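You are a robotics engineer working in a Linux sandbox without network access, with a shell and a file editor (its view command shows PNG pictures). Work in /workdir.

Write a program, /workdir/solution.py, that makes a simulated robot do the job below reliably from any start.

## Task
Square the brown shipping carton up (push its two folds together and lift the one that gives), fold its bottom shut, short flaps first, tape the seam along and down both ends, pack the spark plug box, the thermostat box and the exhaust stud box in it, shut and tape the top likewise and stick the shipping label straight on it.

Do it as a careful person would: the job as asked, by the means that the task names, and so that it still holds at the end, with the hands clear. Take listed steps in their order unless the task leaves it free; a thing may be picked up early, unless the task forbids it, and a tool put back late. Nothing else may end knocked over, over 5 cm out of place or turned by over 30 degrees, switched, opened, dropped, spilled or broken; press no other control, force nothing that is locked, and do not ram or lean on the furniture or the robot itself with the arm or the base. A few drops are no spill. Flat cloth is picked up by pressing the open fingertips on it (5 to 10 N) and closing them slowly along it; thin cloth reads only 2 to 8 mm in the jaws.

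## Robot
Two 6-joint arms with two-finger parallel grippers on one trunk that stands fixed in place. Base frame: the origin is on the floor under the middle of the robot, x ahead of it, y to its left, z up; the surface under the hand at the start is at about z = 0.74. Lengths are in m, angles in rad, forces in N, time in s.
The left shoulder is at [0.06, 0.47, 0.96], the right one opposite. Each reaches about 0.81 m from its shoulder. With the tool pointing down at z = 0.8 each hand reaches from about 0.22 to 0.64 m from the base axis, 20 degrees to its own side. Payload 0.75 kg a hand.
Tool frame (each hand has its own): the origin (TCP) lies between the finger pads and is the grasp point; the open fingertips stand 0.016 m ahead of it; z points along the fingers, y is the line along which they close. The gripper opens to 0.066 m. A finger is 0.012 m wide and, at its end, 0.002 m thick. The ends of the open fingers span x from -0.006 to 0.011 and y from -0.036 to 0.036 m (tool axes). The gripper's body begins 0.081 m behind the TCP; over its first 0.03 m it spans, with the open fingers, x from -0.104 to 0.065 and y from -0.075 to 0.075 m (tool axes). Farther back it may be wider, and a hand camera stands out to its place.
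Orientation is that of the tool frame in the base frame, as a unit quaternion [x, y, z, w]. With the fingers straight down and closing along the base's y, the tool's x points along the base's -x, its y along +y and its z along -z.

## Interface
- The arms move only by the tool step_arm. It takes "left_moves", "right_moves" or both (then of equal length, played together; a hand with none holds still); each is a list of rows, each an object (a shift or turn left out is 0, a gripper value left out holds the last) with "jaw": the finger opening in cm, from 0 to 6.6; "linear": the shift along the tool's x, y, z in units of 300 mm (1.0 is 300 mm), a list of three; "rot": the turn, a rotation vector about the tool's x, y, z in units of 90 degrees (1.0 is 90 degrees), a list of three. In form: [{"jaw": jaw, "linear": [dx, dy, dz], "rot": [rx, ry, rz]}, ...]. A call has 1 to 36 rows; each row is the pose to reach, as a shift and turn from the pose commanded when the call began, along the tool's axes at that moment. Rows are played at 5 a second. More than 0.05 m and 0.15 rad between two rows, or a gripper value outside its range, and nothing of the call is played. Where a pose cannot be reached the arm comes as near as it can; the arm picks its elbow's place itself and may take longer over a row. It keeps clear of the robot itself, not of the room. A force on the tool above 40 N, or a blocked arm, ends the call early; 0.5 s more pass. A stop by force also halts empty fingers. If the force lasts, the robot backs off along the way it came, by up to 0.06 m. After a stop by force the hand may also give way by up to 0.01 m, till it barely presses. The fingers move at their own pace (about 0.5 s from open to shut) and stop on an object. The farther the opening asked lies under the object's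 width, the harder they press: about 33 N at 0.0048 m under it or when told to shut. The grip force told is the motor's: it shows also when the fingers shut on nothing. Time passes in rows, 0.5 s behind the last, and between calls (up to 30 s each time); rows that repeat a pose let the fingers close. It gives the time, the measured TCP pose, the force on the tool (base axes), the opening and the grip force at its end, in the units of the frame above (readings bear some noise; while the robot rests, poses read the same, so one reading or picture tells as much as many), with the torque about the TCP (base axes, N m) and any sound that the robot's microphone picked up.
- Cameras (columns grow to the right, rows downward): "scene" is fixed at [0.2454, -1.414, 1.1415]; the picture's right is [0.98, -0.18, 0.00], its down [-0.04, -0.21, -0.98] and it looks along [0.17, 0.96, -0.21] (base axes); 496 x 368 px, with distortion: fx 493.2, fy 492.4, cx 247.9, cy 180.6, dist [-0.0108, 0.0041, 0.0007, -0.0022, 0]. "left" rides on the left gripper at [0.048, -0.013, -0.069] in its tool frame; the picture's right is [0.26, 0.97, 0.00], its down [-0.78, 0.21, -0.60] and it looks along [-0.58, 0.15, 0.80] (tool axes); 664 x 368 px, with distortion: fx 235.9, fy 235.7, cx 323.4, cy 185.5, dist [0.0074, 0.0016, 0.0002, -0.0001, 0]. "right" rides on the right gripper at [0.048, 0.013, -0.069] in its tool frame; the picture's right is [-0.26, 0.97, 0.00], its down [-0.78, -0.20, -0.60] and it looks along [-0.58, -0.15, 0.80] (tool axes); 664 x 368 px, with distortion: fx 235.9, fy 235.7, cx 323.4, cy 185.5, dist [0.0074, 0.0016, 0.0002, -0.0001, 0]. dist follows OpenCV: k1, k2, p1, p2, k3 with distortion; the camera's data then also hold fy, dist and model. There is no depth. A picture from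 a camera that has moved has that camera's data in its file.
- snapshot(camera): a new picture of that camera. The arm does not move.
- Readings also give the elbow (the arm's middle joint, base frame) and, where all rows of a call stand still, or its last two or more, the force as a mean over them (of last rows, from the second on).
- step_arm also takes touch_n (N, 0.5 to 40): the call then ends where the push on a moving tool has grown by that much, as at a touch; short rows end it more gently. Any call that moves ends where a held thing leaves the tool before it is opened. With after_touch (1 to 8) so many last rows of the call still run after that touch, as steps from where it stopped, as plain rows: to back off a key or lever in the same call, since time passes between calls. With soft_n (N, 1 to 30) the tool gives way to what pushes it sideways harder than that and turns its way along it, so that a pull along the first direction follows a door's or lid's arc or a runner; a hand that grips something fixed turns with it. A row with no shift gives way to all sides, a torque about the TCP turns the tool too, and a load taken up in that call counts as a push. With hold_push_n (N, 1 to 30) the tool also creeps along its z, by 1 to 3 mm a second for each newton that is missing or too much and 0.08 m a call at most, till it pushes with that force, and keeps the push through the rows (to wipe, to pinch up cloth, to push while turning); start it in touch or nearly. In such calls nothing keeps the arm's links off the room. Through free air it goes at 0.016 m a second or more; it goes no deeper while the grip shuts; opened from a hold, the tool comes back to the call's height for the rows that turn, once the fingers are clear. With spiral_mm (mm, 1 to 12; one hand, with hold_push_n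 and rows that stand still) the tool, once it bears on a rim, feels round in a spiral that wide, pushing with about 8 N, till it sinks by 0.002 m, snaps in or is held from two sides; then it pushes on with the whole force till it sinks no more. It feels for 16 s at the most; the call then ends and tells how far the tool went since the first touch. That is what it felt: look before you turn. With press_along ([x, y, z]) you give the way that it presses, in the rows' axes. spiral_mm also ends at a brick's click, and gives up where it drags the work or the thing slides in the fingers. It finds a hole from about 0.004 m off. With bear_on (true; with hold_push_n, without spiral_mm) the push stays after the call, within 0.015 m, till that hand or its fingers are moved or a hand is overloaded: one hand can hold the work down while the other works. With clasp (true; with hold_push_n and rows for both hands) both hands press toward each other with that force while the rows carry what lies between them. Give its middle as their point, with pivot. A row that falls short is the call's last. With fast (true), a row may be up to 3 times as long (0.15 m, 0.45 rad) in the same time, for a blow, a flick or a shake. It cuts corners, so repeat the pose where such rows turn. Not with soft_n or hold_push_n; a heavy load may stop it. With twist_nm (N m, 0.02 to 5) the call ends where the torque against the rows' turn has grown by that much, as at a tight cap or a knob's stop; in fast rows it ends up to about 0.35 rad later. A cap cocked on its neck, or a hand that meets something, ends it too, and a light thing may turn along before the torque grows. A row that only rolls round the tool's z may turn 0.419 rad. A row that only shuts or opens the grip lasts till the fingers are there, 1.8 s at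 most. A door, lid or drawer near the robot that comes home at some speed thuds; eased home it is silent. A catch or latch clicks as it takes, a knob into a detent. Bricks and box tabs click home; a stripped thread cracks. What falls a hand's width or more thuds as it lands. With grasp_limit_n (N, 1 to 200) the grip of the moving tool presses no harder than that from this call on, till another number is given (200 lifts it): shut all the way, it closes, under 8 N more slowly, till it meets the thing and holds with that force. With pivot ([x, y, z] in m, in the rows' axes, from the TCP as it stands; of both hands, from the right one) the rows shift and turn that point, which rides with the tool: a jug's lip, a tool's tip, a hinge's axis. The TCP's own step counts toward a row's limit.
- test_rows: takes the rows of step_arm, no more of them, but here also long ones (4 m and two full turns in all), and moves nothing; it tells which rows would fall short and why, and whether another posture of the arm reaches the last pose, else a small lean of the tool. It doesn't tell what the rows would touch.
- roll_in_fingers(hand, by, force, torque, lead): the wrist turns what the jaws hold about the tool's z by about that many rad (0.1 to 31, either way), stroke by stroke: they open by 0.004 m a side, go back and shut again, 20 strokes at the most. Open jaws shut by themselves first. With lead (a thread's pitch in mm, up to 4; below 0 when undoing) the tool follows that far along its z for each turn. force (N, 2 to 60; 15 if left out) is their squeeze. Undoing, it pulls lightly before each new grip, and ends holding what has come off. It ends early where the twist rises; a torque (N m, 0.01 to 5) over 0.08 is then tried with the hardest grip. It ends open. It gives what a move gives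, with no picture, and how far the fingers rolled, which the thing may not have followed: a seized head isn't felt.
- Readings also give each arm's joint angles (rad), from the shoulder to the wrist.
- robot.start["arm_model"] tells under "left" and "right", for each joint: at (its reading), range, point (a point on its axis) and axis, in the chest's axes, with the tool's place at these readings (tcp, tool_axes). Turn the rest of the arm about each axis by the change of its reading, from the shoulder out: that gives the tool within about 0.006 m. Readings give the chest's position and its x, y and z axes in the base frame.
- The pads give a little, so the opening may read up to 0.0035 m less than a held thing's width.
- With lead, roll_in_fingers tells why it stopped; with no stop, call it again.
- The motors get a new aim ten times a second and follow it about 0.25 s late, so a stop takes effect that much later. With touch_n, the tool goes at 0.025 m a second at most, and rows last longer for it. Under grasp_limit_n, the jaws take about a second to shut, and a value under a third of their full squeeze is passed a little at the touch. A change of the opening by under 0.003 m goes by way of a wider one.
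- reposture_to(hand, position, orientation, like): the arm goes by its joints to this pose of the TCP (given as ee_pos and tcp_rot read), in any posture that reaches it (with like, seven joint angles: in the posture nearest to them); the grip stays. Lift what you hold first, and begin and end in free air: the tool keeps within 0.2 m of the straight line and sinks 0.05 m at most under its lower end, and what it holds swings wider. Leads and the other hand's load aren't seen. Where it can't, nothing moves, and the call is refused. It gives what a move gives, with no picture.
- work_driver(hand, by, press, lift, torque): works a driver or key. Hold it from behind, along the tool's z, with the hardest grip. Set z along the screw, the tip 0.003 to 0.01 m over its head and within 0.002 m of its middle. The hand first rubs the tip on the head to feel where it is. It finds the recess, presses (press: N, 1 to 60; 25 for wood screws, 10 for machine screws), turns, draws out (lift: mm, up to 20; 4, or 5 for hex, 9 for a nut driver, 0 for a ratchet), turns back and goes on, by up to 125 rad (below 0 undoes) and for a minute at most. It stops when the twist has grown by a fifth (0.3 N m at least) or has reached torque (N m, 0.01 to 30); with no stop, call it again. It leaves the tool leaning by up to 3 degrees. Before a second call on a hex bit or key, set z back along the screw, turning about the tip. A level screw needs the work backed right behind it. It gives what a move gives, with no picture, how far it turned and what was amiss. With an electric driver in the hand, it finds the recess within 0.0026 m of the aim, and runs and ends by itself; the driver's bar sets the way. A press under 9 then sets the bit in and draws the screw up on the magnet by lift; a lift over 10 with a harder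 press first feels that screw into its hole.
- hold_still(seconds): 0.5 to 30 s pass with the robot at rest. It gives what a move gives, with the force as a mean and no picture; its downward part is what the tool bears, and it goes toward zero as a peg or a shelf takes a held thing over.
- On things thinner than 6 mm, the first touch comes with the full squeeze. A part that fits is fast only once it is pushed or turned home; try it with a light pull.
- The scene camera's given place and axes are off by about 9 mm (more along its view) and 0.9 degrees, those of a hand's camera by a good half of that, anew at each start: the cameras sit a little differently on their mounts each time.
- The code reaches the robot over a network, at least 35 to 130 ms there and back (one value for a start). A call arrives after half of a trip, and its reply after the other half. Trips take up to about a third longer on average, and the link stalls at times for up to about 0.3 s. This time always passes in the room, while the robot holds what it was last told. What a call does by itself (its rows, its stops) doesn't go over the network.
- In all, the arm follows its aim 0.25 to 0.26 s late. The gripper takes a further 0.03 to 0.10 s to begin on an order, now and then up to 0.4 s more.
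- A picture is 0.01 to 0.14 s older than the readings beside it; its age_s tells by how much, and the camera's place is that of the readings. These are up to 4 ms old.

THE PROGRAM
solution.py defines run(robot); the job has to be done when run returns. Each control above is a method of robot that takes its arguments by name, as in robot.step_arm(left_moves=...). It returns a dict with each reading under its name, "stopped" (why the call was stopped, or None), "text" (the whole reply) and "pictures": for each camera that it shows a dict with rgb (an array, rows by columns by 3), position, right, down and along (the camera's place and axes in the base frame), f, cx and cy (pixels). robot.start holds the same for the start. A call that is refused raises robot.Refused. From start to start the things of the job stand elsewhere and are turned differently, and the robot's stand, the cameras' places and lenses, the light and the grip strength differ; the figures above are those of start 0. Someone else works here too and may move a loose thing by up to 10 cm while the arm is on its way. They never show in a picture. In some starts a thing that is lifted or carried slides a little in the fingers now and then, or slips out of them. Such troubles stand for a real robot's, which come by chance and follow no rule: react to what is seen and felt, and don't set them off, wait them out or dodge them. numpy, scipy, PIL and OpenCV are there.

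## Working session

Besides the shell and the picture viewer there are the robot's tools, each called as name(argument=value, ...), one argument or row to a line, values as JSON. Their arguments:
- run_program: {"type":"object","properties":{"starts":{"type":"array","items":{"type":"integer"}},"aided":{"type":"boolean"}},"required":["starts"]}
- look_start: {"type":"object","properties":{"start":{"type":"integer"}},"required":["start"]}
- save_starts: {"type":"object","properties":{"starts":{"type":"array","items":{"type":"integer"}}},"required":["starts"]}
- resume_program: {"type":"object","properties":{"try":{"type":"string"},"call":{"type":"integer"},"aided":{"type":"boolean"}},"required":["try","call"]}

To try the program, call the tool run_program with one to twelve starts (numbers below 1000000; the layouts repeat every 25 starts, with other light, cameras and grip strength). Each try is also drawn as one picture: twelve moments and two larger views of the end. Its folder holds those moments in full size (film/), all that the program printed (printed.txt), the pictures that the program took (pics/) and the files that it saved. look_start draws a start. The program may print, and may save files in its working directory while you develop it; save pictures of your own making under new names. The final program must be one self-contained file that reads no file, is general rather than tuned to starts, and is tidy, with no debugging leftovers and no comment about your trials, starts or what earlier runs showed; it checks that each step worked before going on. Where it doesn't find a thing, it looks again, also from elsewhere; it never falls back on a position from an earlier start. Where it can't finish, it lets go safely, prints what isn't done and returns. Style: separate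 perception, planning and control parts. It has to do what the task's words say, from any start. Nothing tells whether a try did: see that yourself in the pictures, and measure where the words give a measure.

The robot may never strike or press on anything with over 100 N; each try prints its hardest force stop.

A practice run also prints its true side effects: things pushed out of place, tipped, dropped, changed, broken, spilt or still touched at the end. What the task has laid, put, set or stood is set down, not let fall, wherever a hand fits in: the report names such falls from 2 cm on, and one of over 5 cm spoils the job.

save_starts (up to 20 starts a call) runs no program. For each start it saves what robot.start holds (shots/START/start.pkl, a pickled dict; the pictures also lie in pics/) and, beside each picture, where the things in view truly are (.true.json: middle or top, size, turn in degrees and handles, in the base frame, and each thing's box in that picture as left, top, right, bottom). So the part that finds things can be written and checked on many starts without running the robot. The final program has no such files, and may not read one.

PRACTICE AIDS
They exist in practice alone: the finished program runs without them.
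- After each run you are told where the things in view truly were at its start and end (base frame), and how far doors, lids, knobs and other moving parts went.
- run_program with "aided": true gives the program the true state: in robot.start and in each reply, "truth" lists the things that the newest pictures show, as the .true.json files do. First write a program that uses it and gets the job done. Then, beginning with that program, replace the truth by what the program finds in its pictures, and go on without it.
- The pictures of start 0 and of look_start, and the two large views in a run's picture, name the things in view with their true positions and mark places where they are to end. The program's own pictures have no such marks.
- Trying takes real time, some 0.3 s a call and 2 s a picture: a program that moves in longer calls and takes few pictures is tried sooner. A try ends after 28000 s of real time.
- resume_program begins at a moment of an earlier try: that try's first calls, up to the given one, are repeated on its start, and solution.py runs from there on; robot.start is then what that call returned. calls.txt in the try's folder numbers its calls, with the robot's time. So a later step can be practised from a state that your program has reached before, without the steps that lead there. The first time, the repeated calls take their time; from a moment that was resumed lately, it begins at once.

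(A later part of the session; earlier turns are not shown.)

```bash
cd /workdir; cat src/p_job.py
```

```text
# =============================================================================
# The job
# =============================================================================

STAYS_OPEN = 50 * DEG
CREASING_TIME = 6.0
FULL_TAIL, LEAST_TAIL = 0.051, 0.033
# A picture that shows something quite unexpected can also make a fit break down.
TROUBLES = (Failure, ArithmeticError, LookupError, ValueError, cv2.error)


class Job:
    """The steps of the job. Each looks before it acts and checks its result, so that it can be tried again."""

    def __init__(self, robot):
        self.world = World()
        self.pilot = Pilot(robot, self.world)
        self.lookout = Lookout(self.pilot, self.world)
        self.left, self.right = self.arms = self.pilot.arms
        self.squaring_station = self.folding_station = self.taping_station = None
        self.grasp = self.gun_home = self.labelling = None
        self.manoeuvres = []
        self.squeeze = 0.022
        self.jammed = self.gun_is_out = False

    def steps(self):
        closing = [("fold the short flaps", self.fold_short_flaps), ("fold the long flaps", self.fold_long_flaps),
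                   ("tape the seam", self.tape_seam)]
        return [("look over the table", self.lay_out), ("square the carton up", self.square_up),
                ("stand the carton up", self.stand_up), *((f"{what} of the bottom", step) for what, step in closing),
                ("turn the carton over", self.turn_over), ("spread the top flaps", self.splay),
                *((f"pack the {name}", partial(self.pack, name)) for name in PACKING),
                *((f"{what} of the top", step) for what, step in closing), ("stick the label on", self.stick_label)]

    def insist(self, step, tries=5):
        for left in reversed(range(tries)):
            try:
                self.put_back()
                return step()
            except TROUBLES as trouble:
                note("TROUBLE", repr(trouble)[:90], where())
                self.withdraw()
                if not left:
                    raise

    def withdraw(self):
        """Draw the hands away from whatever they were doing."""
        self.pilot.halt()
        self.lookout.in_doubt = True
        for arm in self.arms:
            with suppress(Failure):
                self.pilot.retreat([arm], 0.04, 0.03)

    def put_back(self):
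        """Return a box or the tape gun that a failed try has left in a hand or out of its place."""
        if self.world.carried and self.grasp.arm.held_width:
            self.set_down(self.grasp.arm, self.grasp.pose, HOVER, JAW_OPEN)
        self.world.carried = None
        if self.gun_is_out:
            self.return_gun()

    def leave(self):
        """Set down what the hands still hold and take them clear."""
        for chore in (self.put_back, self.put_back, partial(self.pilot.begin, {})):
            try:
                chore()
            except TROUBLES:
                self.withdraw()

    # ---- making room

    def lay_out(self):
        self.lookout.survey()
        world, arms, self.gun_home = self.world, self.arms, self.world.gun
        self.taping_station, taping = plan_taping_station(arms, world.table, world.furniture)
        self.folding_station, folding = plan_folding_station(arms, world.table, world.fixtures, self.taping_station)
        self.squaring_station, squaring = plan_squaring_station(arms, world.table, world.fixtures, self.folding_station)
        self.manoeuvres = taping + folding + squaring
        probe("survey")

    def clear_table(self, manoeuvres):
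        """Put aside the boxes that are in the way of these manoeuvres."""
        for _ in range(8):
            plan = plan_clearing(self.arms, self.world, manoeuvres, self.folding_station)
            if not plan:
                return
            name, grasp, place = plan
            grasp = grasp.adapted(self.lookout.goods(name))
            if grasp:
                self.take(name, grasp)
                self.set_down(grasp.arm, place.pose @ grasp.hold, HOVER, JAW_OPEN)
                self.world.goods[name] = place
                probe(name)
        raise Failure("the boxes do not stay out of the way")

    def take(self, name, grasp):
        pilot, arm = self.pilot, grasp.arm
        pilot.begin({arm: [grasp.pose + HOVER * EZ, grasp.pose]}, jaws={arm: JAW_OPEN}, within=0.003)
        seen = find_goods(name, [pilot.look(arm)], self.world.table)
        probe(name, seen)
        if seen and not grasp.adapted(seen):
            self.world.goods[name] = seen
            raise Failure(f"the {name} has been moved")
        pilot.travel({arm: grasp.pose}, SLOW, within=0.002)
        pilot.seize(arm, name, grasp.box.size[0], 0.007, JAW_OPEN)
        self.grasp, self.world.carried = grasp, name
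        arm.load = Block(grasp.hold.inverse(), grasp.box.size + 0.01).spheres
        pilot.move({arm: grasp.pose + HOVER * EZ})

    def set_down(self, arm, pose, height, jaw):
        """Lower a box from this height until it rests on something, and let it go."""
        pilot = self.pilot
        pilot.go({arm: [pose + height * EZ, pose]}, within=0.003)
        pilot.travel({arm: pose + 0.045 * EZ}, BRISK, within=0.002)
        for above in (0.022, 0):
            pilot.move({arm: pose + above * EZ}, SLOW)
            if arm.lag[2] < -0.01:
                pilot.move({arm: arm.aim - (arm.lag[2] + 0.003) * EZ}, SLOW)
                break
        pilot.grip(arm, jaw)
        self.world.carried = None
        pilot.move({arm: [arm.aim @ Pose(-0.025 * EZ), pose + height * EZ]})

    # ---- erecting the carton

    def place_flat_carton(self):
        """Slide the flat carton to where both hands can work on it; gives its pose."""
        world, pilot, flat = self.world, self.pilot, self.lookout.calibration.carton
        for _ in range(7):
            self.clear_table(self.manoeuvres + list(slidings(self.arms, world, flat, self.squaring_station)))
            flat = self.lookout.flat_carton(flat)
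            shift, turn = flat.gap(self.squaring_station)
            if shift < 0.02 and turn < 5 * DEG:
                return flat
            plan = plan_sliding(self.arms, world, flat, self.squaring_station)
            pilot.begin(plan.ways, jaws=plan.jaws)
            self.lookout.confirm_carton(next(iter(plan.ways)))
            if isinstance(plan, Shifting):
                self.bear(plan, 0.008, [(1, SLOW)], rises=(0.002, 0.004))
                pilot.retreat(self.arms, 0.0, 0.05)
            else:
                arm, way = plan.arm, plan.ways[plan.arm]
                rise = (pilot.touch_table({arm: way[1]})[0] + 0.003) * EZ
                pilot.queue({arm: way[1] + rise}, SLOW)
                pilot.queue({arm: plan.push(0) + rise}, SLOW)
                pilot.move({arm: lambda share: plan.push(share) + rise}, SLOW)
                pilot.move({arm: [plan.push(1, 0.015) + rise, way[-1]]})
            flat = plan.goal
        raise Failure("the flat carton does not slide into place")

    def square_up(self):
        carton = self.lookout.known_carton() if self.lookout.foreseen else self.world.carton
        if carton.skew < STAYS_OPEN:
            carton = self.open_carton(self.place_flat_carton() if carton.skew < 10 * DEG else flat_under(carton))
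        if carton.skew < STAYS_OPEN:
            raise Failure("the carton has not stayed open")

    def open_carton(self, flat):
        """Push the folds together, lift the one that gives and bend the carton past square; gives the carton."""
        pilot, (left, right) = self.pilot, self.arms
        plan = Squaring(self.arms, flat)
        pilot.begin(plan.ways, jaws=plan.jaws)
        self.lookout.confirm_carton(left)
        self.lookout.foreseen = [opened_up := Squaring.result(flat)]
        left_height, right_height = pilot.touch_table({left: plan.stop(0.011, 0), right: plan.push(0.014, 0)})
        pilot.queue({left: plan.stop(0.001, left_height)}, CREEP)
        pilot.move({left: plan.stop(0.001, left_height - 0.002)}, CREEP)
        pilot.travel({right: plan.push(0.008, right_height + 0.008)}, CREEP, within=0.001)
        pilot.move({right: plan.push(-0.011, right_height + 0.009)}, CREEP)
        met = flat.local(right.pose(plan.LIFTING_TIP))[0] - FLAT_HALF
        probe("state", "met", round(met, 4), round(left_height, 4), round(right_height, 4))
        felt = Squaring(self.arms, flat @ Pose((met, 0, right_height)))
        self.squeeze += 0.003
        pilot.move({right: felt.push(-self.squeeze, 0.019)}, CREEP / 2)
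        probe("state", "squeezed")
        for start, end in pairwise(vec(6, 20, 45, 75, 94) * DEG):
            pilot.move({left: plan.stop(0.001, left_height + 0.002 * min(1.5, end) - 0.001, end),
                        right: span(partial(felt.lift, squeeze=self.squeeze), start, end)}, SLOW)
            probe("state", "lift")
        pilot.queue({right: span(lambda lean: felt.lift(94 * DEG, lean=lean), 0, 31 * DEG)}, SLOW)
        pilot.move({right: felt.bend(0)}, CREEP)
        pilot.queue({left: plan.ways[left][-1]})
        for stage in range(5):
            pilot.move({right: span(felt.bend, stage, stage + 1)}, SLOW)
            probe("state", "bend")
        pilot.retreat([right], 0.0, 0.06)
        return self.lookout.carton(opened_up)

    def stand_up(self):
        pilot, carton = self.pilot, self.lookout.known_carton()
        if carton.upright:
            return
        plan = plan_standing(self.arms, self.world.things, carton, self.folding_station)
        arm, way = plan.arm, plan.ways[plan.arm]
        pilot.begin(plan.ways, jaws=plan.jaws)
        self.lookout.confirm_carton(arm)
        pilot.travel({arm: way[1]}, SLOW, within=0.002)
        pilot.queue({arm: plan.hold(0)}, SLOW, jaws={arm: 0.012})
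        pilot.seize(arm, "flap", BOARD, 0.0025, plan.jaws[arm])
        probe("state", "pinched", arm.name, arm.opening)
        self.lookout.foreseen = plan.cartons[-1:]
        try:
            pilot.move({arm: plan.hold})
            pilot.move({arm: plan.hold(1) - (plan.LIFT + 0.001) * EZ}, CREEP)
            probe("state", "stood")
        finally:
            pilot.grip(arm, 0.04)
        pilot.move({arm: way[-1]})
        if not self.lookout.carton(plan.cartons[-1]).upright:
            raise Failure("the carton does not stand")

    # ---- moving it between the hands

    def bear(self, plan, squeeze, legs, rises=()):
        """Clasp the carton, take it through the plan's stages, each leg at its speed, and let go.
        Fingertips that start on the table first rise off it, where they would jam."""
        gap, start = self.pilot.clasp(plan, squeeze), 0
        rises = {arm: (rise - min(0, arm.lag[2])) * EZ for arm, rise in zip(self.arms, rises)}

        def pose(arm, stage):
            return plan.clasp(arm, stage, gap) + rises.get(arm, 0)
        probe("state", "clasped", round(gap, 4))
        self.pilot.queue({arm: pose(arm, 0) for arm in rises}, CREEP)
        for end, speed in legs:
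            self.pilot.move({arm: span(partial(pose, arm), start, end) for arm in self.arms}, speed)
            probe("state", "borne")
            start = end
        self.pilot.move({arm: plan.ways[arm][-1] + rises.get(arm, 0) for arm in self.arms}, SLOW)

    def bring_to(self, station, within=0.02, work=None):
        """Carry the upright carton to a station, unless it is there or the work can be done where it is; gives the carton."""
        for _ in range(3):
            carton = self.lookout.known_carton()
            shift, turn = station_of(carton).gap(station)
            if max(shift, 0.2 * turn) < within or work and work(self.arms, carton).merit(self.world.things) > 0.3:
                return carton
            plan = plan_carrying(self.arms, self.world.things, carton, station)
            self.pilot.begin(plan.ways, jaws=plan.jaws)
            self.lookout.confirm_carton(self.left)
            self.bear(plan, 0.01, [(1, SLOW)])
            self.lookout.carton(plan.cartons[-1].resting())
        raise Failure("the carton does not follow the hands")

    def turn_over(self):
        if self.lookout.known_carton().flaps[1].min() > SHUT_FLAP:
            return
        plan = plan_turning(self.arms, self.world.things, self.bring_to(self.taping_station, 0.03), self.folding_station)
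        self.pilot.begin(plan.ways, jaws=plan.jaws)
        self.lookout.confirm_carton(self.left)
        self.lookout.foreseen = [turned := plan.cartons[-1].turned_over().resting()]
        self.bear(plan, 0.016, [(1, SLOW), (5, BRISK), (6, CREEP)])
        if self.lookout.carton(turned).flaps[1].min() < SHUT_FLAP:
            raise Failure("the carton has not turned over")

    # ---- flaps

    def swing_flaps(self, plan, start, end, rounds=0):
        paths = {arm: span(partial(plan.push, arm), start, end) for arm in self.arms}
        self.pilot.press(paths, rounds) if rounds else self.pilot.move(paths, SLOW)
        probe("state", "swing", round(end / DEG))

    def reach_flaps(self, plan):
        self.pilot.begin(plan.ways, jaws=plan.jaws)
        self.lookout.confirm_carton(self.left)
        self.pilot.travel({arm: way[1] for arm, way in plan.ways.items()}, BRISK, within=0.002)
        self.pilot.queue({arm: plan.push(arm, plan.start) for arm in self.arms}, SLOW)

    def fold_short_flaps(self):
        carton = self.bring_to(self.folding_station, 0.03, ShortFolding)
        plan = ShortFolding(self.arms, carton)
        self.reach_flaps(plan)
        self.swing_flaps(plan, 0, np.pi / 2, 2)
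        self.swing_flaps(plan, np.pi / 2, plan.OVERBEND, 2)
        self.pilot.pause(CREASING_TIME)
        self.swing_flaps(plan, plan.OVERBEND, 70 * DEG)
        self.pilot.retreat(self.arms, 0.06, 0.0)
        squared = Carton(carton.pose, np.pi / 2, carton.flaps)
        if self.lookout.carton(squared.folded(np.pi / 2, carton.flaps[0, 0])).flaps[0, 1::2].min() < 45 * DEG:
            raise Failure("a short flap has sprung open")

    def fold_long_flaps(self):
        """They jam on a short flap that has sprung up a little; the next try then folds the short ones again."""
        if self.jammed and self.lookout.known_carton().flaps[0, ::2].max() < 20 * DEG:
            self.fold_short_flaps()
        carton = self.bring_to(self.folding_station, 0.03)
        plan = LongFolding(self.arms, carton)
        self.reach_flaps(plan)
        self.swing_flaps(plan, plan.start, 0)
        self.jammed = True
        self.swing_flaps(plan, 0, 100 * DEG)
        self.jammed = False
        self.pilot.pause(CREASING_TIME)
        self.swing_flaps(plan, 100 * DEG, 40 * DEG)
        self.pilot.retreat(self.arms, 0.0, 0.04)
        if self.lookout.carton(carton.folded(np.pi / 2, 48 * DEG)).flaps[0].min() < 30 * DEG:
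            raise Failure("a long flap has sprung open")

    def splay(self):
        carton = self.bring_to(self.folding_station)
        plan = Splaying(self.arms, carton)
        self.reach_flaps(plan)
        self.swing_flaps(plan, 0, plan.OVERBEND, 1)
        self.swing_flaps(plan, plan.OVERBEND, -30 * DEG)
        self.pilot.retreat(self.arms, 0.0, 0.05)
        if self.lookout.carton(carton.folded(0, plan.REST)).flaps[0, ::2].max() > -35 * DEG:
            raise Failure("a long flap has not stayed out")

    # ---- packing

    def pack(self, name):
        world, lookout = self.world, self.lookout
        if not (lookout.in_doubt and lookout.packed(name)):
            self.put_in(name, self.bring_to(self.folding_station, 0.035))
            if not lookout.packed(name):
                raise Failure(f"the {name} is not in the carton")
        probe(name, None, "packed")
        del world.goods[name]

    def put_in(self, name, carton):
        box = self.lookout.goods(name)
        plan = plan_packing(self.arms[:1], box, name, carton, self.world.obstacles(box))
        if not plan:
            self.clear_table(self.manoeuvres)
            raise Failure(f"the {name} could not be packed from where it was")
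        grasp, pose = plan
        self.take(name, grasp)
        self.pilot.go({grasp.arm: [pose + 0.16 * EZ, pose]})
        self.lookout.confirm_carton(grasp.arm)
        self.set_down(grasp.arm, pose, 0.16, box.size[0] + 0.008)

    # ---- taping

    def tape_seam(self):
        """A strip that leaves a gap or runs only part of the way down an end gets another laid over it."""
        if not (self.lookout.in_doubt and self.lookout.taped(FULL_TAIL)):
            self.lay_strip()
            if not self.lookout.taped(FULL_TAIL):
                self.lay_strip()
                if not self.lookout.taped(LEAST_TAIL):
                    raise Failure("the tape does not cover the seam and both ends")

    def lay_strip(self):
        plan = Taping(self.arms, self.bring_to(self.taping_station, 0.015))
        gun = self.lookout.gun()
        self.take_gun(gun, plan.postures[self.right][1])
        if gun_offset(gun, self.gun_home) > 0.04:  # somebody has given it a new place
            self.gun_home = gun
        self.pilot.go({self.right: plan.ways[self.right]}, BRISK, within=0.002)
        plan = Taping(self.arms, self.world.carton, self.lookout.gun_in_hand(plan))
        self.hold_flaps(plan)
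        self.anchor_tape(plan)
        self.lay_tape(plan)
        self.cut_tape(plan, self.lay_tail(plan))
        self.return_gun()

    def take_gun(self, gun, bend=None):
        pilot, arm, way = self.pilot, self.right, Taping.taking(gun)
        self.gun_is_out = True
        pilot.go({arm: way}, jaws={arm: 0.044}, bend=bend)
        if not gun_lies_at(pilot.look(arm), gun):
            raise Failure("the tape gun has been moved")
        pilot.travel({arm: way[1]}, SLOW, within=0.001)
        pilot.seize(arm, "tape gun's handle", 0.022, 0.004, 0.044)
        arm.load, self.world.gun = GUN.at(Taping.GRIP.inverse()), None
        pilot.move({arm: way[1] + 0.06 * EZ}, SLOW)

    def return_gun(self):
        world, arm = self.world, self.right
        for _ in range(4):
            if arm.held_width:
                self.set_gun_down()
            gun = self.lookout.gun()
            if gun_offset(gun, self.gun_home) < 0.032:
                self.gun_is_out = False
                return
            obstacles = world.furniture + world.carton.panels()
            if gun.R[2, 2] > 0 and room(arm, Taping.taking(gun), obstacles, 0.044) > 0.007:
                self.take_gun(gun)
            else:
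                self.right_gun(plan_righting(arm, obstacles, gun, self.gun_home))
        raise Failure("the tape gun is not back in its place")

    def right_gun(self, plan):
        pilot, arm = self.pilot, self.right
        way, laying = plan.ways[arm], plan.laying.ways[arm]
        pilot.begin(plan.ways, jaws=plan.jaws, bend=plan.postures[arm][1])
        pilot.travel({arm: way[1]}, SLOW, within=0.002)
        pilot.seize(arm, "tape gun's handle", 0.026, 0.008, plan.jaws[arm])
        try:
            pilot.limit_grip(arm, LOOSE_GRIP)
            pilot.move({arm: way[2:]}, SLOW)
            pilot.limit_grip(arm, FULL_GRIP)
            arm.load, self.world.gun = plan.load, None
            probe("hung")
            pilot.go({arm: laying}, SLOW, bend=arm.bend)
            pilot.limit_grip(arm, LOOSE_GRIP)
            probe("hung")
            pilot.move({arm: laying[1:]}, SLOW)
            self.world.gun = self.gun_home
        finally:
            pilot.grip(arm, plan.jaws[arm])
            pilot.limit_grip(arm, FULL_GRIP)
        pilot.retreat([arm], 0.05, 0.0)

    def set_gun_down(self):
        pilot, arm, pose = self.pilot, self.right, self.gun_home @ Taping.GRIP
        pilot.begin({arm: [pose + 0.07 * EZ, pose]}, BRISK, bend=arm.bend)
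        pilot.move({arm: pose + 0.04 * EZ}, SLOW)
        with suppress(Blocked):
            pilot.move({arm: pose + 0.001 * EZ}, CREEP / 2, touch_n=15)
        probe("state", "gun down", (arm.pose.p - pose.p).round(3))
        pilot.grip(arm, 0.044)
        self.world.gun = self.gun_home
        pilot.move({arm: arm.aim @ Pose(-0.05 * EZ)}, SLOW)

    def hold_flaps(self, plan):
        pilot, arm = self.pilot, self.left
        pilot.go({arm: plan.ways[arm]}, within=0.002)
        self.lookout.confirm_carton(arm)
        pilot.move({arm: plan.hold_flaps(0)}, SLOW)
        pilot.grip(arm, 0.04)
        pilot.move({arm: plan.hold_flaps(plan.FIRMLY)}, CREEP)
        probe("state", "holding")
        self.world.carton = self.world.carton.folded(np.pi / 2, np.pi / 2)

    def anchor_tape(self, plan):
        """Roll the tape's end onto the carton; once it sticks, the tape is heard to rip off its roll."""
        pilot, arm = self.pilot, self.right
        for rips in (2, 2, 1):
            pilot.travel({arm: plan.roller(*plan.READY)}, SLOW, within=0.002)
            plan.allow_for(plan.READY, self.lookout.roller(plan))
            pilot.travel({arm: [plan.roller(*plan.OFF_THE_WALL), plan.roller(*plan.START)]}, SLOW, within=0.002)
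            twist = self.wind_up(plan, plan.PRESSED, -1)
            pilot.heard = ""
            self.roll(plan, [plan.UP], twist)
            if pilot.heard.count("rip") >= rips:
                self.roll(plan, [plan.PAST_THE_EDGE], twist)
                return
        raise Failure("the tape's end does not stick")

    def lay_tape(self, plan):
        """Roll the tape along the seam, steering by sight for as long as the left hand is ahead of the roller.
        Where the roller meets the top tells how far it is from the hand."""
        self.roll(plan, plan.ONTO_THE_TOP[:1])
        plan.allow_for(plan.ONTO_THE_TOP[0], self.lookout.roller(plan))
        height = self.roll(plan, plan.ONTO_THE_TOP[1:])
        plan.grip -= np.clip(height - plan.ON_THE_TOP, -8, 14) / 1000 * EX
        for station in plan.TO_THE_MIDDLE:
            plan.aside -= 0.7 * self.lookout.roller(plan)
            self.roll(plan, [station])
        plan.aside -= 0.7 * self.lookout.roller(plan)
        self.steady_carton(plan)
        self.roll(plan, plan.TO_THE_EDGE)

    def lay_tail(self, plan):
        """Roll down the far end, and again a little aside if the tape was not heard to unroll; gives the hand's twist."""
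        pilot, steered = self.pilot, plan.aside
        for doubt, aside in ((0, 0), (7, 9), (14, -9)):
            plan.aside = 0.4 * steered + aside
            pilot.heard = ""
            (x, z, lean), height = self.meet_far_wall(plan, doubt)
            twist = self.wind_up(plan, (x, z, lean), 1)
            if height > plan.LOW_ON_THE_WALL:
                pilot.heard = ""
            while height > 3 - plan.TAIL and z > -plan.TAIL:
                z -= min(20, height + plan.TAIL)
                height = self.roll(plan, [(x, z, lean)], twist)
            if "rip" in pilot.heard:
                break
        return twist

    def meet_far_wall(self, plan, doubt):
        """Take the roller round the far edge and press it on the wall below, the more widely and firmly the greater
        the doubt, in mm. Gives the station that it was sent to and the height that it has."""
        round_the_edge = [plan.OFF_THE_FAR_WALL] * bool(doubt) + [(x - doubt, z, lean) for x, z, lean in plan.BEYOND_THE_EDGE]
        sag = round_the_edge[-1][1] - self.roll(plan, round_the_edge)
        x, z, lean = plan.ON_THE_FAR_WALL + vec(doubt / 2, 0.6 * sag, 0)
        off = x - 17 - 1.5 * doubt
        height = self.roll(plan, [(off, z, lean - 3), (x, z, lean)])
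        if height > plan.ON_THE_EDGE:
            z -= 12
            height = self.roll(plan, [(off - 6, z + 12, lean - 3), (off - 6, z, lean - 3), (x, z, lean)])
        return (x, z, lean), height

    def wind_up(self, plan, station, way):
        """Twist the hand until the roller presses hard enough on a wall; gives the twist.
        The fingers resist more as they are pried apart, so a weak grip has to be pried farther."""
        needed, twist = np.interp(self.right.grip_force, (20, 24, 29), (14, 8, 1)), 5
        for _ in range(4):
            self.roll(plan, [station], way * twist)
            if self.pried > needed - 1.5:
                break
            twist = min(twist + needed - self.pried, 22)
        return way * twist

    @property
    def pried(self):
        """By how many degrees the gun has turned between the fingers."""
        return 3800 * (self.right.opening - self.right.held_width)

    def steady_carton(self, plan):
        """Take the left hand out of the gun's way and press it on the carton's edge."""
        pilot, arm = self.pilot, self.left
        pilot.move({arm: plan.hold_flaps(0.02) @ Pose(-0.03 * EZ)})
        pilot.go(plan.steadying.ways, jaws=plan.steadying.jaws, within=0.002)
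        pilot.queue({arm: plan.steady(0)}, SLOW)
        with suppress(Blocked):
            pilot.move({arm: plan.steady(plan.FIRMLY)}, CREEP)
        probe("state", "steady")

    def cut_tape(self, plan, twist):
        """Lean the gun back onto its blade until the tape is heard to snap, and take both hands off the carton."""
        pilot = self.pilot
        for stations in (plan.CUT, plan.CUT_HARDER) * 2:
            self.roll(plan, stations, twist)
            if pilot.heard.rfind("snap") > pilot.heard.rfind("rip"):
                break
        self.roll(plan, plan.AWAY[:1])
        pilot.move({self.right: plan.roller(*plan.AWAY[1])})
        pilot.move({self.left: plan.steady(0.03)})

    def roll(self, plan, stations, twist=0):
        """Take the roller through stations, steering it back onto the seam; gives its height at the end, in mm.
        It carries on after a stop, since the tape ties the gun to the carton until it is cut."""
        arm, across = self.right, plan.top.R[:, 1]
        for station in stations:
            aside = 0.8 * np.clip(arm.lag @ across, -0.012, 0.012)
            with suppress(Blocked):
                self.pilot.move({arm: plan.within_reach(arm, *station, twist) + aside * across}, CREEP)
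            if not arm.held_width:
                raise Failure("the tape gun has slipped out of the fingers")
            probe("roller", plan, (*station, twist))
        return 1000 * plan.top.local((arm.pose @ plan.twisted(np.sign(twist) * self.pried).inverse()).p)[2]

    # ---- the label

    def stick_label(self):
        plan = self.labelling or self.peel_label()
        if plan.holder.loaded:
            self.aim_label(plan)
            self.lay_label(plan)
        else:
            self.pilot.begin({plan.presser: plan.ways[plan.presser]}, jaws={plan.presser: plan.jaws[plan.presser]})
            self.dab(plan, plan.WHILE_HELD)
        self.dab(plan, plan.WHEN_FREE)
        self.pilot.move({plan.presser: [plan.press(plan.WHEN_FREE[-1], 0.02), plan.ways[plan.presser][0]]})
        if abs(self.lookout.label_on_carton(plan).yaw) > 8 * DEG:
            print("The label is on, but not straight.")

    def peel_label(self):
        """Draw the label off the feeder; gives the plan for sticking it on."""
        self.lookout.known_carton()
        pilot, carton = self.pilot, self.bring_to(plan_labelling_station(self.arms, self.world))
        label = self.lookout.label_on_feeder()
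        if not label:
            raise Failure("there is no label on the feeder")
        peeling, plan = plan_labelling(self.arms, carton, label)
        arm, way = peeling.arm, peeling.ways[peeling.arm]
        pilot.begin(peeling.ways, jaws=peeling.jaws, within=0.002)
        pilot.travel({arm: way[1]}, SLOW, within=0.001)
        pilot.grip(arm, 0.0)
        self.labelling, arm.load = plan, Block(plan.hold.inverse() @ Pose(-0.02 * EZ), LABEL.size + 0.04 * EZ).spheres
        pilot.move({arm: way[2:]}, CREEP)
        return plan

    def aim_label(self, plan):
        """Bring the label over its spot, and see how it sits in the fingers."""
        self.pilot.go(plan.ways, BRISK, jaws=plan.jaws, within=0.002)
        hold = self.lookout.label_in_hand(plan)
        if not hold:
            if self.lookout.label_on_feeder():
                self.labelling = None
                self.pilot.grip(plan.holder, JAW_OPEN)
                raise Failure("the label has stayed on the feeder")
            self.pilot.go(plan.ways, BRISK, jaws=plan.jaws, within=0.002)
        self.lookout.confirm_carton(plan.presser)
        plan.hold = hold or plan.hold

    def lay_label(self, plan):
        """Lay the label down and press its free end on; then the holder slips out from under the other."""
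        pilot, holder = self.pilot, plan.holder
        pilot.travel({holder: plan.lay(-0.02, 0.065)}, SLOW, within=0.002)
        pilot.move({holder: [plan.lay(-0.022, 0.045), plan.lay(-0.031, 0.025), plan.lay(-0.035, 0.008)]}, CREEP)
        probe("state", "laid")
        pilot.travel({plan.presser: plan.press(plan.WHILE_HELD[0], 0.015)}, within=0.002)
        self.dab(plan, plan.WHILE_HELD)
        holder.let_go()
        pilot.move({holder: plan.lay(-0.035, 0.012)}, CREEP, jaws={holder: 0.008})
        pilot.queue({holder: plan.lay(-0.07, 0.016)}, CREEP)
        pilot.move({holder: plan.lay(-0.13, 0.04)})

    def dab(self, plan, places):
        """Press the fingertips on the label at each place; a stroke would drag the light carton along."""
        arm = plan.presser
        for x in places:
            self.pilot.queue({arm: [plan.press(plan.spot.local(arm.aim(FINGERTIP))[0], 0.008), plan.press(x, 0.008)]}, SLOW)
            self.pilot.move({arm: plan.press(x, -0.007)}, CREEP)
        probe("state", "dabbed")
```

```bash
cd /workdir; cat src/a_head.py src/a_shape.py src/b_kin.py; wc -l src/*.py
```

```text
"""Erect, tape, pack, close and label a shipping carton with two arms.

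Parts: geometry and kinematics, perception, planning, control, and the job's steps.
Lengths are in metres and angles in radians, in the robot's base frame.
"""
import re
from contextlib import suppress
from functools import cached_property, lru_cache, partial
from itertools import islice, pairwise, product

import cv2
import numpy as np
from scipy.ndimage import binary_fill_holes, map_coordinates
from scipy.optimize import least_squares
from scipy.sparse.csgraph import dijkstra
from scipy.spatial.transform import Rotation

# =============================================================================
# Geometry
# =============================================================================

DEG = np.pi / 180
EX, EY, EZ = np.eye(3)
TABLE = 0.74

# The carton: inside length and width, board, the creases' distance from its middle, flaps.
LENGTH, WIDTH, BOARD = 0.22, 0.15, 0.0035
LONG_CREASE, SHORT_CREASE, FLAP, SLOT = 0.0507, 0.0468, 0.0763, 0.003


def vec(*values):
    return np.array(values, float)


def unit(v):
    v = np.asarray(v, float)
    return v / np.linalg.norm(v)


def wrap(angle, period=2 * np.pi):
    return (angle + period / 2) % period - period / 2


def rot_x(a):
    c, s = np.cos(a), np.sin(a)
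    return np.array([[1, 0, 0], [0, c, -s], [0, s, c]])


def rot_y(a):
    c, s = np.cos(a), np.sin(a)
    return np.array([[c, 0, s], [0, 1, 0], [-s, 0, c]])


def rot_z(a):
    c, s = np.cos(a), np.sin(a)
    return np.array([[c, -s, 0], [s, c, 0], [0, 0, 1]])


def rot(vector):
    return cv2.Rodrigues(np.array(vector, float))[0]


def rot_vector(matrix):
    return Rotation.from_matrix(matrix).as_rotvec()


def axes(z, x=None, y=None):
    """The frame with this z whose x (or y) is nearest to the one given."""
    z = unit(z)
    y = unit(np.cross(z, np.cross(y, z) if x is None else x))
    return np.column_stack([np.cross(y, z), y, z])


def heading(v):
    return np.arctan2(v[1], v[0])


def direction(azimuth, dip=0.0):
    return vec(np.cos(azimuth) * np.cos(dip), np.sin(azimuth) * np.cos(dip), -np.sin(dip))


class Pose:
    """A rigid placement; calling it maps local points to the outer frame."""

    def __init__(self, p=(0, 0, 0), R=None):
        self.p = np.array(p, float)
        self.R = np.eye(3) if R is None else R

    def __call__(self, points):
        return np.asarray(points, float) @ self.R.T + self.p

    def __matmul__(self, other):
        return Pose(self(other.p), self.R @ other.R)

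    def __add__(self, shift):
        return Pose(self.p + shift, self.R)

    def __sub__(self, shift):
        return Pose(self.p - shift, self.R)

    def inverse(self):
        return Pose(-self.p @ self.R, self.R.T)

    def local(self, points):
        return (np.asarray(points, float) - self.p) @ self.R

    def toward(self, other, share):
        turn = rot_vector(self.R.T @ other.R)
        return Pose(self.p + share * (other.p - self.p), self.R @ rot(share * turn))

    def gap(self, other):
        cosine = (np.trace(self.R.T @ other.R) - 1) / 2
        return np.linalg.norm(other.p - self.p), np.arccos(np.clip(cosine, -1, 1))

    @property
    def yaw(self):
        return heading(self.R[:, 0])


def on_table(x, y, yaw, height=0.0):
    return Pose((x, y, TABLE + height), rot_z(yaw))


def stride(a, b):
    shift, turn = a.gap(b)
    return max(shift, turn * TURN_RADIUS)


def polyline(poses):
    marks = np.cumsum([0] + [stride(a, b) + 1e-9 for a, b in zip(poses, poses[1:])])

    def path(share):
        at = np.interp(share * marks[-1], marks, np.arange(len(poses)))
        k = min(int(at), len(poses) - 2)
        return poses[k].toward(poses[k + 1], at - k)
    return path


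def span(function, start, end):
    """The path along which a function's argument goes from start to end."""
    return lambda share: function(start + share * (end - start))


class Failure(Exception):
    """A step of the job could not be done."""


CUBE = np.mgrid[0:2, 0:2, 0:2].reshape(3, -1).T - 0.5
CUBE_EDGES = np.array([p for p in product((-3, -1, 1, 3), repeat=3) if np.abs(p).sum() > 6]) / 6


class Block:
    """A cuboid: the pose of its middle and its size."""

    def __init__(self, pose, size):
        self.pose, self.size = pose, np.array(size, float)

    @property
    def corners(self):
        return self.pose(CUBE * self.size)

    @property
    def edges(self):
        return self.pose(CUBE_EDGES * self.size)

    def at(self, pose):
        return Block(pose @ self.pose, self.size)

    @property
    def spheres(self):
        """Spheres that roughly fill it."""
        radius = np.clip(self.size.min() / 2, 0.002, 0.01)
        steps = [np.linspace(-1, 1, int(np.ceil(side / 0.035)) + (side > 0.01)) * max(0, side / 2 - radius) for side in self.size]
        return Spheres([(*point, radius) for point in product(*steps)]).at(self.pose)

    def hides(self, eye, points):
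        """Whether it stands between the eye and each of the points."""
        start = self.pose.local(eye)
        run = self.pose.local(points) - start + 1e-12
        near, far = np.sort([(-self.size / 2 - start) / run, (self.size / 2 - start) / run], axis=0)
        return np.maximum(near.max(-1), 0) < np.minimum(far.min(-1), 0.97)

    def distance(self, points):
        out = np.abs(self.pose.local(points)) - self.size / 2
        return np.linalg.norm(np.maximum(out, 0), axis=-1) + np.minimum(out.max(-1), 0)


class Spheres:
    """Spheres, as rows of x, y, z and radius, that together cover a thing."""

    def __init__(self, *rows):
        self.rows = np.vstack([np.zeros((0, 4)), *rows])
        self.centres, self.radii = self.rows[:, :3], self.rows[:, 3]

    def at(self, pose):
        return Spheres(np.column_stack([pose(self.centres), self.radii]))

    def distance(self, points):
        return (np.linalg.norm(points[..., None, :] - self.centres, axis=-1) - self.radii).min(-1)

    def gaps(self, obstacles):
        return np.array([(obstacle.distance(self.centres) - self.radii).min() for obstacle in obstacles])


def standing(place, size):
    return Block(on_table(*place, size[2] / 2), size)


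def cylinder(x, y, radius, *heights):
    return np.array([vec(x, y, z) + radius * direction(a) for z in heights for a in np.arange(0, 360, 15) * DEG])


SHUT_FLAP = 75 * DEG


class Carton:
    """The carton about its middle: x along its length, z along the tube. Its walls 0 to 3 face -y, +x, +y and -x;
    skew is the angle between the first two, and flaps holds the folding angles at the +z end and at the -z end."""

    def __init__(self, pose, skew=np.pi / 2, flaps=np.zeros((2, 4))):
        self.pose, self.skew, self.flaps = pose, skew, np.array(flaps, float)

    def wall(self, k):
        """The middle of a wall's inner face: x along it, y inward, z along the tube."""
        across = vec(np.cos(self.skew), np.sin(self.skew), 0)
        middle = (-across * WIDTH, EX * LENGTH, across * WIDTH, -EX * LENGTH)[k] / 2
        return self.pose @ Pose(middle, rot_z(k // 2 * np.pi + k % 2 * self.skew))

    def flap(self, k, end=0, angle=None):
        """The middle of a flap's crease: x along it, y out of the flap's inner face, z toward its edge."""
        angle = self.flaps[end, k] if angle is None else angle
        crease = Pose(EZ * (SHORT_CREASE if k % 2 else LONG_CREASE), rot_x(-angle))
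        return self.wall(k) @ Pose(R=rot_y(np.pi * end)) @ crease

    def panels(self):
        """The four walls, then the flaps of both ends, as Blocks."""
        spans, heights = (LENGTH, WIDTH) * 2, (2 * LONG_CREASE, 2 * SHORT_CREASE) * 2
        walls = [Block(self.wall(k) @ Pose(-EY * BOARD / 2), (spans[k], BOARD, heights[k])) for k in range(4)]
        return walls + [Block(self.flap(k, end) @ Pose((0, -BOARD / 2, FLAP / 2)), (spans[k] - 2 * SLOT, BOARD, FLAP))
                        for end in (0, 1) for k in range(4)]

    def moved(self, pose):
        return Carton(pose, self.skew, self.flaps)

    def folded(self, short, long):
        return Carton(self.pose, self.skew, [(long, short) * 2, self.flaps[1]])

    def resting(self, gap=0.0):
        """Lowered or raised until it rests on the table."""
        return self.moved(self.pose + (TABLE + gap - min(panel.corners[:, 2].min() for panel in self.panels())) * EZ)

    def turned_over(self):
        """The same carton, described with its ends swapped."""
        return Carton(self.pose @ Pose(R=rot_x(np.pi)), np.pi - self.skew, self.flaps[::-1, [2, 1, 0, 3]])

    @property
    def upright(self):
        return self.pose.R[2, 2] > 0.9

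    @property
    def top(self):
        return self.pose @ Pose((LONG_CREASE + BOARD) * EZ)


def lying_carton(flat, skew):
    """The carton opened to this angle from where it lay flat."""
    return Carton(flat @ Pose((WIDTH / 2 * (np.cos(skew) - 1), 0, BOARD + WIDTH / 2 * np.sin(skew)), rot_x(np.pi / 2)), skew)


def flat_under(carton):
    """Where a carton that lies on its side would lie if it were flat."""
    return carton.pose @ lying_carton(Pose(), carton.skew).pose.inverse()

# =============================================================================
# Kinematics
# =============================================================================

UPPER_ARM, FOREARM, HAND = vec(0.0596, 0, 0.3), 0.3, 0.2
JOINT_MARGIN = 0.13
FINGERTIP = vec(0.003, 0, 0.016)
JAW_OPEN = 0.066
CAMERA_MOUNT = {"left": Pose((0.048, -0.013, -0.0695), rot((-0.5439, -0.418, 1.264))),
                "right": Pose((0.048, 0.013, -0.0703), rot((-0.448, -0.5821, 1.7595)))}


def six(values):
    """The robot lists seven joints, of which the third is fixed."""
    return np.delete(np.array(values, float), 2, axis=0)


class Chain:
    """One arm's geometry, with the errors of its six joint readings, of its camera's mount and of its foot."""

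    def __init__(self, name, start):
        model = start["arm_model"][name]
        self.name = name
        self.side = 1.0 if name == "left" else -1.0
        self.mirror = np.diag([1.0, -self.side, 1.0])
        self.shoulder = np.round(np.add(model["point"][1], start["chest position"]), 3)
        self.low, self.high = (six(model["range"]) + [JOINT_MARGIN, -JOINT_MARGIN]).T
        self.errors = np.zeros(15)
        self.white = None

    def links(self, q):
        """Elbow, wrist and tool pose at these joint angles."""
        R = rot_z(q[0]) @ rot_y(q[1])
        elbow = R @ UPPER_ARM
        R = R @ rot_y(q[2] - np.pi / 2)
        wrist = elbow + R[:, 0] * FOREARM
        R = R @ rot_x(q[3]) @ rot_y(q[4]) @ rot_x(q[5]) @ rot_y(np.pi / 2)
        m, s = self.mirror, self.shoulder + self.errors[12:]
        return m @ elbow + s, m @ wrist + s, Pose(m @ (wrist + R[:, 2] * HAND) + s, m @ R @ m)

    def tool(self, q):
        return self.links(q)[2]

    def solve(self, pose, bend=1):
        """Joint angles for a tool pose with the wrist bent this way (1 or -1), or None."""
        R = self.mirror @ pose.R @ self.mirror
        w = self.mirror @ (pose.p - self.shoulder - self.errors[12:]) - R[:, 2] * HAND
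        out, upper = np.hypot(w[0], w[1]), np.linalg.norm(UPPER_ARM)
        span = np.hypot(out, w[2])
        if not 0.1 < span < upper + FOREARM - 0.004:
            return None
        rise = np.arctan2(w[2], out) + np.arccos((upper**2 + span**2 - FOREARM**2) / (2 * upper * span))
        dip = np.arctan2(upper * np.sin(rise) - w[2], out - upper * np.cos(rise))
        lean = np.arctan2(UPPER_ARM[2], UPPER_ARM[0]) - rise
        W = (rot_z(heading(w)) @ rot_y(dip)).T @ R @ rot_y(-np.pi / 2)
        q = vec(heading(w), lean, dip + np.pi / 2 - lean, np.arctan2(bend * W[1, 0], -bend * W[2, 0]),
                bend * np.arccos(np.clip(W[0, 0], -1, 1)), np.arctan2(bend * W[0, 1], bend * W[0, 2]))
        return q if (q > self.low).all() and (q < self.high).all() else None

    def stretched_by(self, pose):
        """Whether the elbow is so straight at this tool pose that its friction reads like a collision."""
        return np.linalg.norm(pose(-HAND * EZ) - self.shoulder) > 0.575

    def ease(self, poses, bend):
        """How far the arm stays from a stretched elbow, a straight wrist and its limits on a way through poses."""
        way = [self.solve(pose, bend) for pose in poses]
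        if len(poses) > 1 and all(q is not None for q in way):
            way += [self.solve(a.toward(b, 0.5), bend) for a, b in zip(poses, poses[1:])]
            way[::2], way[1::2] = way[:len(poses)], way[len(poses):]
        if any(q is None for q in way) or np.abs(np.diff(way, axis=0)).max(initial=0) > 1.3:
            return -np.inf
        way = np.array(way)
        spare = np.minimum(way - self.low, self.high - way)
        spare[:, 3::2] *= np.minimum(1, np.abs(way[:, 4:5]))  # the straighter the wrist, the faster its two rolls turn
        return min(way[:, 2].min() - 55 * DEG, np.abs(way[:, 4]).min() - 8 * DEG, spare.min())

    def best_bend(self, poses, present=1):
        """The ease of a way through poses, and the wrist's bend that gives it."""
        kept, other = self.ease(poses, present), self.ease(poses, -present)
        return (kept, present) if kept > min(other, 8 * DEG) - 3 * DEG else (other, -present)

    def mount(self, errors=None):
        e = self.errors if errors is None else errors
        nominal = CAMERA_MOUNT[self.name]
        return Pose(nominal.p + e[6:9], rot(e[9:12]) @ nominal.R)

    def camera(self, reading, errors=None):
        e = self.errors if errors is None else errors
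        return self.tool(reading + e[:6]) @ self.mount(e) + (e - self.errors)[12:]

   146 src/a_head.py
   126 src/a_shape.py
    91 src/b_kin.py
   218 src/c_view.py
   151 src/d_calib.py
   365 src/e_things.py
    27 src/f_world.py
    54 src/h_plan.py
   117 src/i_route.py
    66 src/j_grasp.py
   360 src/k_moves.py
   246 src/l_layout.py
   311 src/m_ctrl.py
   196 src/n_look.py
   600 src/p_job.py
    12 src/q_run.py
  3086 total
```

```bash
cd /workdir; cat src/c_view.py src/f_world.py src/q_run.py
```

```text
# =============================================================================
# Perception: pictures, colours and edges
# =============================================================================

# Log colour ratios (red/green, blue/green) beside the table's: hue, its tolerance, least and most strength.
COLOURS = {"card": (-52, 17, 0.17, 0.43), "tape": (-55, 16, 0.47, 1.6), "red": (-2, 16, 0.45, 2.0),
           "yellow": (-90, 16, 0.45, 2.5), "green": (-158, 22, 0.26, 2.0), "blue": (131, 11, 0.27, 2.0)}
NEUTRAL = vec(-0.04, 0.12)


def square(size):
    return np.ones((size, size), np.uint8)


def opened(mask, size):
    return cv2.morphologyEx(mask.astype(np.uint8), cv2.MORPH_OPEN, square(size)) > 0


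def closed(mask, size):
    return cv2.morphologyEx(mask.astype(np.uint8), cv2.MORPH_CLOSE, square(size)) > 0


def grown(mask, size):
    return cv2.dilate(mask.astype(np.uint8), square(size)) > 0


def sample(image, pixels):
    """Interpolated values at pixels (..., 2); 0 outside the picture."""
    grid = np.clip(pixels, -9, 9999).astype(np.float32).reshape(len(pixels), -1, 2)
    values = cv2.remap(np.asarray(image, np.float32), grid, None, cv2.INTER_LINEAR)
    return values.reshape(pixels.shape[:-1] + image.shape[2:])


class Camera:
    """A hand's camera as it took a picture: its lens, and the joint readings that place it."""

    def __init__(self, picture, chain, reading):
        self.chain, self.reading = chain, reading
        self.focal = vec(picture["f"], picture.get("fy", picture["f"]))
        self.centre = vec(picture["cx"], picture["cy"])
        self.dist = np.array(picture.get("dist", np.zeros(5)), float)
        self.size = vec(*picture["rgb"].shape[1::-1])

    @property
    def pose(self):
        return self.chain.camera(self.reading)

    def project(self, points, pose=None):
        X = (pose or self.pose).local(points)
        depth = np.maximum(X[..., 2], 1e-3)
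        x, y = np.clip(X[..., 0] / depth, -30, 30), np.clip(X[..., 1] / depth, -30, 30)
        k1, k2, p1, p2, _ = self.dist
        r = np.minimum(x * x + y * y, 4.0)
        gain = 1 + k1 * r + k2 * r * r + 2 * p1 * y + 2 * p2 * x
        return np.stack([x * gain + p2 * r, y * gain + p1 * r], -1) * self.focal + self.centre

    def rays(self, pixels):
        K = np.array([[self.focal[0], 0, self.centre[0]], [0, self.focal[1], self.centre[1]], [0, 0, 1]])
        flat = cv2.undistortPoints(np.array(pixels, float).reshape(-1, 1, 2), K, self.dist)[:, 0]
        return np.column_stack([flat, np.ones(len(flat))]) @ self.pose.R.T

    def on_plane(self, pixels, point, normal=EZ):
        rays, eye = self.rays(pixels), self.pose.p
        return eye + rays * ((point - eye) @ normal / (rays @ normal))[:, None]

    def shows(self, pixels, border=3):
        return ((pixels > border) & (pixels < self.size - 1 - border)).all(-1)

    def normals(self, points, tangents, pose=None):
        """Pixels of edge points and the unit normals to the right of the edges' run."""
        pixels = self.project(points, pose)
        run = self.project(points + 1e-3 * tangents, pose) - pixels
        run /= np.linalg.norm(run, axis=1, keepdims=True) + 1e-9
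        return pixels, np.column_stack([run[:, 1], -run[:, 0]])


class View(Camera):
    """A picture, with masks of what its colours show."""

    def __init__(self, picture, chain, reading):
        super().__init__(picture, chain, reading)
        self.camera = Camera(picture, chain, reading)
        self.rgb = cv2.GaussianBlur(picture["rgb"].astype(np.float32), (0, 0), 0.7)
        if chain.white is None:
            chain.white = self._table_colour()

    @property
    def log(self):
        return np.log(self.rgb + 6)

    def covered(self, points):
        """The mask of what a convex set of points covers."""
        mask, points = np.zeros(self.rgb.shape[:2], np.uint8), points[self.pose.local(points)[:, 2] > 0.01]
        if len(points):
            cv2.fillConvexPoly(mask, cv2.convexHull(np.round(self.project(points)).astype(np.int32)), 1)
        return mask > 0

    def _table_colour(self):
        """The colour ratios of the bright surface straight below the camera."""
        x, y = np.meshgrid(np.arange(0.3, 0.62, 0.005), self.pose.p[1] + np.arange(-0.35, 0.35, 0.005))
        pixels = self.project(np.stack([x, y, 0 * x + TABLE], -1))
        values = sample(self.log, pixels)[self.shows(pixels)]
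        low, high = np.percentile(values[:, 1], [75, 95])
        red, green, blue = values[(values[:, 1] >= low) & (values[:, 1] <= high)].T
        return vec(np.median(red - green), np.median(blue - green))

    @cached_property
    def chroma(self):
        log = self.log
        return cv2.GaussianBlur(log[..., ::2] - log[..., 1:2] - self.chain.white.astype(np.float32), (0, 0), 0.8)

    def mask(self, colour):
        hue, tolerance, least, most = COLOURS[colour]
        a, b = np.moveaxis(self.chroma, -1, 0)
        strength = np.hypot(a, b)
        return ((np.abs(wrap(np.arctan2(b, a) - hue * DEG)) < tolerance * DEG) & (strength > least)
                & (strength < most) & (self.rgb.max(2) > 45))

    @cached_property
    def light(self):
        return self.rgb.max(2) / np.percentile(self.rgb[..., 1], 90)

    def tinted(self, tint, within):
        return np.linalg.norm(cv2.GaussianBlur(self.chroma, (0, 0), 1.2) - tint, axis=2) < within

    @cached_property
    def table_mask(self):
        return self.tinted((0, 0), 0.06) & (self.light > 0.55)

    @cached_property
    def white_mask(self):
        return self.tinted(NEUTRAL, 0.065) & (self.light > 0.6)

    @cached_property
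    def pale_mask(self):
        """Table, walls and paper: the ground against which things show."""
        return self.tinted(NEUTRAL / 2, 0.15) & (self.light > 0.6)

    @cached_property
    def dark_patches(self):
        """Labels of the wide, dark and colourless patches, and those of them that reach the picture's border."""
        dark = self.tinted(1.3 * NEUTRAL, 0.21) & (self.light < 0.46) | (self.light < 0.15)
        labels = cv2.connectedComponents(opened(dark, 5).astype(np.uint8))[1]
        return labels, np.setdiff1d(np.concatenate([labels[0], labels[-1], labels[:, 0], labels[:, -1]]), 0)

    @cached_property
    def robot_mask(self):
        return grown(np.isin(*self.dark_patches), 7)


def edge_points(segments, spacing):
    """Points along segments, with the segments' directions."""
    points, tangents = [], []
    for a, b in np.array(segments, float):
        count = max(2, int(np.linalg.norm(b - a) / spacing))
        points.append(a + np.outer((np.arange(count) + 0.5) / count, b - a))
        tangents.append(np.tile(unit(b - a), (count, 1)))
    return np.vstack(points), np.vstack(tangents)


def find_steps(image, pixels, normals, reach):
    """Along each normal, the place within reach where the image rises most, and that rise."""
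    spans = (2, 4) if reach < 8 else (4, 8, 12)
    offsets = np.arange(-reach - 3, reach + 3.1, 0.25)
    profile = sample(image, pixels[:, None] + normals[:, None] * offsets[:, None])
    end = len(offsets) - 12
    rise = np.mean([profile[:, 12 + k:end + k] - profile[:, 12 - k:end - k] for k in spans], 0)
    best = (rise * (1 - 0.25 * np.abs(offsets[12:end]) / reach)).argmax(1)
    return pixels + normals * offsets[12 + best][:, None], rise[np.arange(len(best)), best]


def robust_fit(misfit, start, expected, spread, scale):
    """Parameters that minimise a misfit with outliers, each held near its expected value."""
    def residuals(x):
        e = misfit(x) / scale
        return np.concatenate([np.sign(e) * np.sqrt(np.log1p(e * e)) * 0.5, (x - expected) / spread])
    return least_squares(residuals, start, x_scale=spread, max_nfev=12).x


class TopView:
    """Pictures laid onto a level plane, as a map whose rows run along x and columns along y."""

    def __init__(self, height, cell=0.004, x=(0.1, 0.9), y=(-0.9, 0.7)):
        self.cell = cell
        gx, gy = np.meshgrid(np.arange(*x, cell), np.arange(*y, cell), indexing="ij")
        self.points = np.stack([gx, gy, 0 * gx + TABLE + height], -1)

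    def votes(self, views, mask_of):
        """+1 where the views that see a cell all show the mask there, -1 where none does, 0 unseen."""
        total, seen = 0.0, 0.0
        for view in views:
            pixels = view.project(self.points)
            clear = sample(~view.robot_mask, pixels)
            total = total + clear * (2 * sample(mask_of(view), pixels) - 1)
            seen = seen + clear
        return (total / np.maximum(seen, 1)).astype(np.float32)

    def best(self, votes, weight_of, radius, yaws):
        """The place where a pattern, given as a weight of its own x and y, fits best, and the fit (to 1)."""
        cells = int(radius / self.cell)
        dx, dy = np.mgrid[-cells:cells + 1, -cells:cells + 1] * self.cell
        found = []
        for yaw in yaws:
            c, s = np.cos(yaw), np.sin(yaw)
            pattern = weight_of(c * dx + s * dy, c * dy - s * dx).astype(np.float32)
            fit = cv2.filter2D(votes, -1, pattern / np.abs(pattern).sum(), borderType=cv2.BORDER_CONSTANT)
            at = np.unravel_index(fit.argmax(), fit.shape)
            found.append((float(fit[at]), *self.points[at][:2], yaw))
        fit, *place = max(found)
        return vec(*place), fit


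def framed(x, y, half_x, half_y, rim):
    """Weight 1 in a rectangle and -1 in a rim round it."""
    inner = (np.abs(x) < half_x) & (np.abs(y) < half_y)
    return 2.0 * inner - ((np.abs(x) < half_x + rim) & (np.abs(y) < half_y + rim))



class World:
    """What is known of the things on the table. The tape gun is not listed while held, nor a box once packed."""

    def __init__(self):
        self.table = self.leaflet = self.feeder = self.gun = self.carton = self.carried = None
        self.goods = {}

    @property
    def furniture(self):
        return ROBOT_STAND + [FEEDER.at(self.feeder), LABEL.at(self.feeder)] + ([self.leaflet] if self.leaflet else [])

    @property
    def fixtures(self):
        """The things that are to stay where they are."""
        return self.furniture + ([GUN.at(self.gun)] if self.gun else [])

    @property
    def things(self):
        return self.fixtures + list(self.goods.values())

    def obstacles(self, but=None, carton=None):
        if not self.carton:
            return ROBOT_STAND + UNSEEN
        goods = [box for name, box in self.goods.items() if box is not but and name != self.carried]
        return [TABLE_TOP, *self.fixtures, *(carton or self.carton).panels(), *goods]


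def run(robot):
    job = Job(robot)
    steps = job.steps()
    try:
        while steps:
            job.insist(steps[0][1])
            del steps[0]
    except TROUBLES as trouble:
        print(f"Stopped, because {trouble}. Not done: {'; '.join(what for what, _ in steps)}.")
    job.leave()
```

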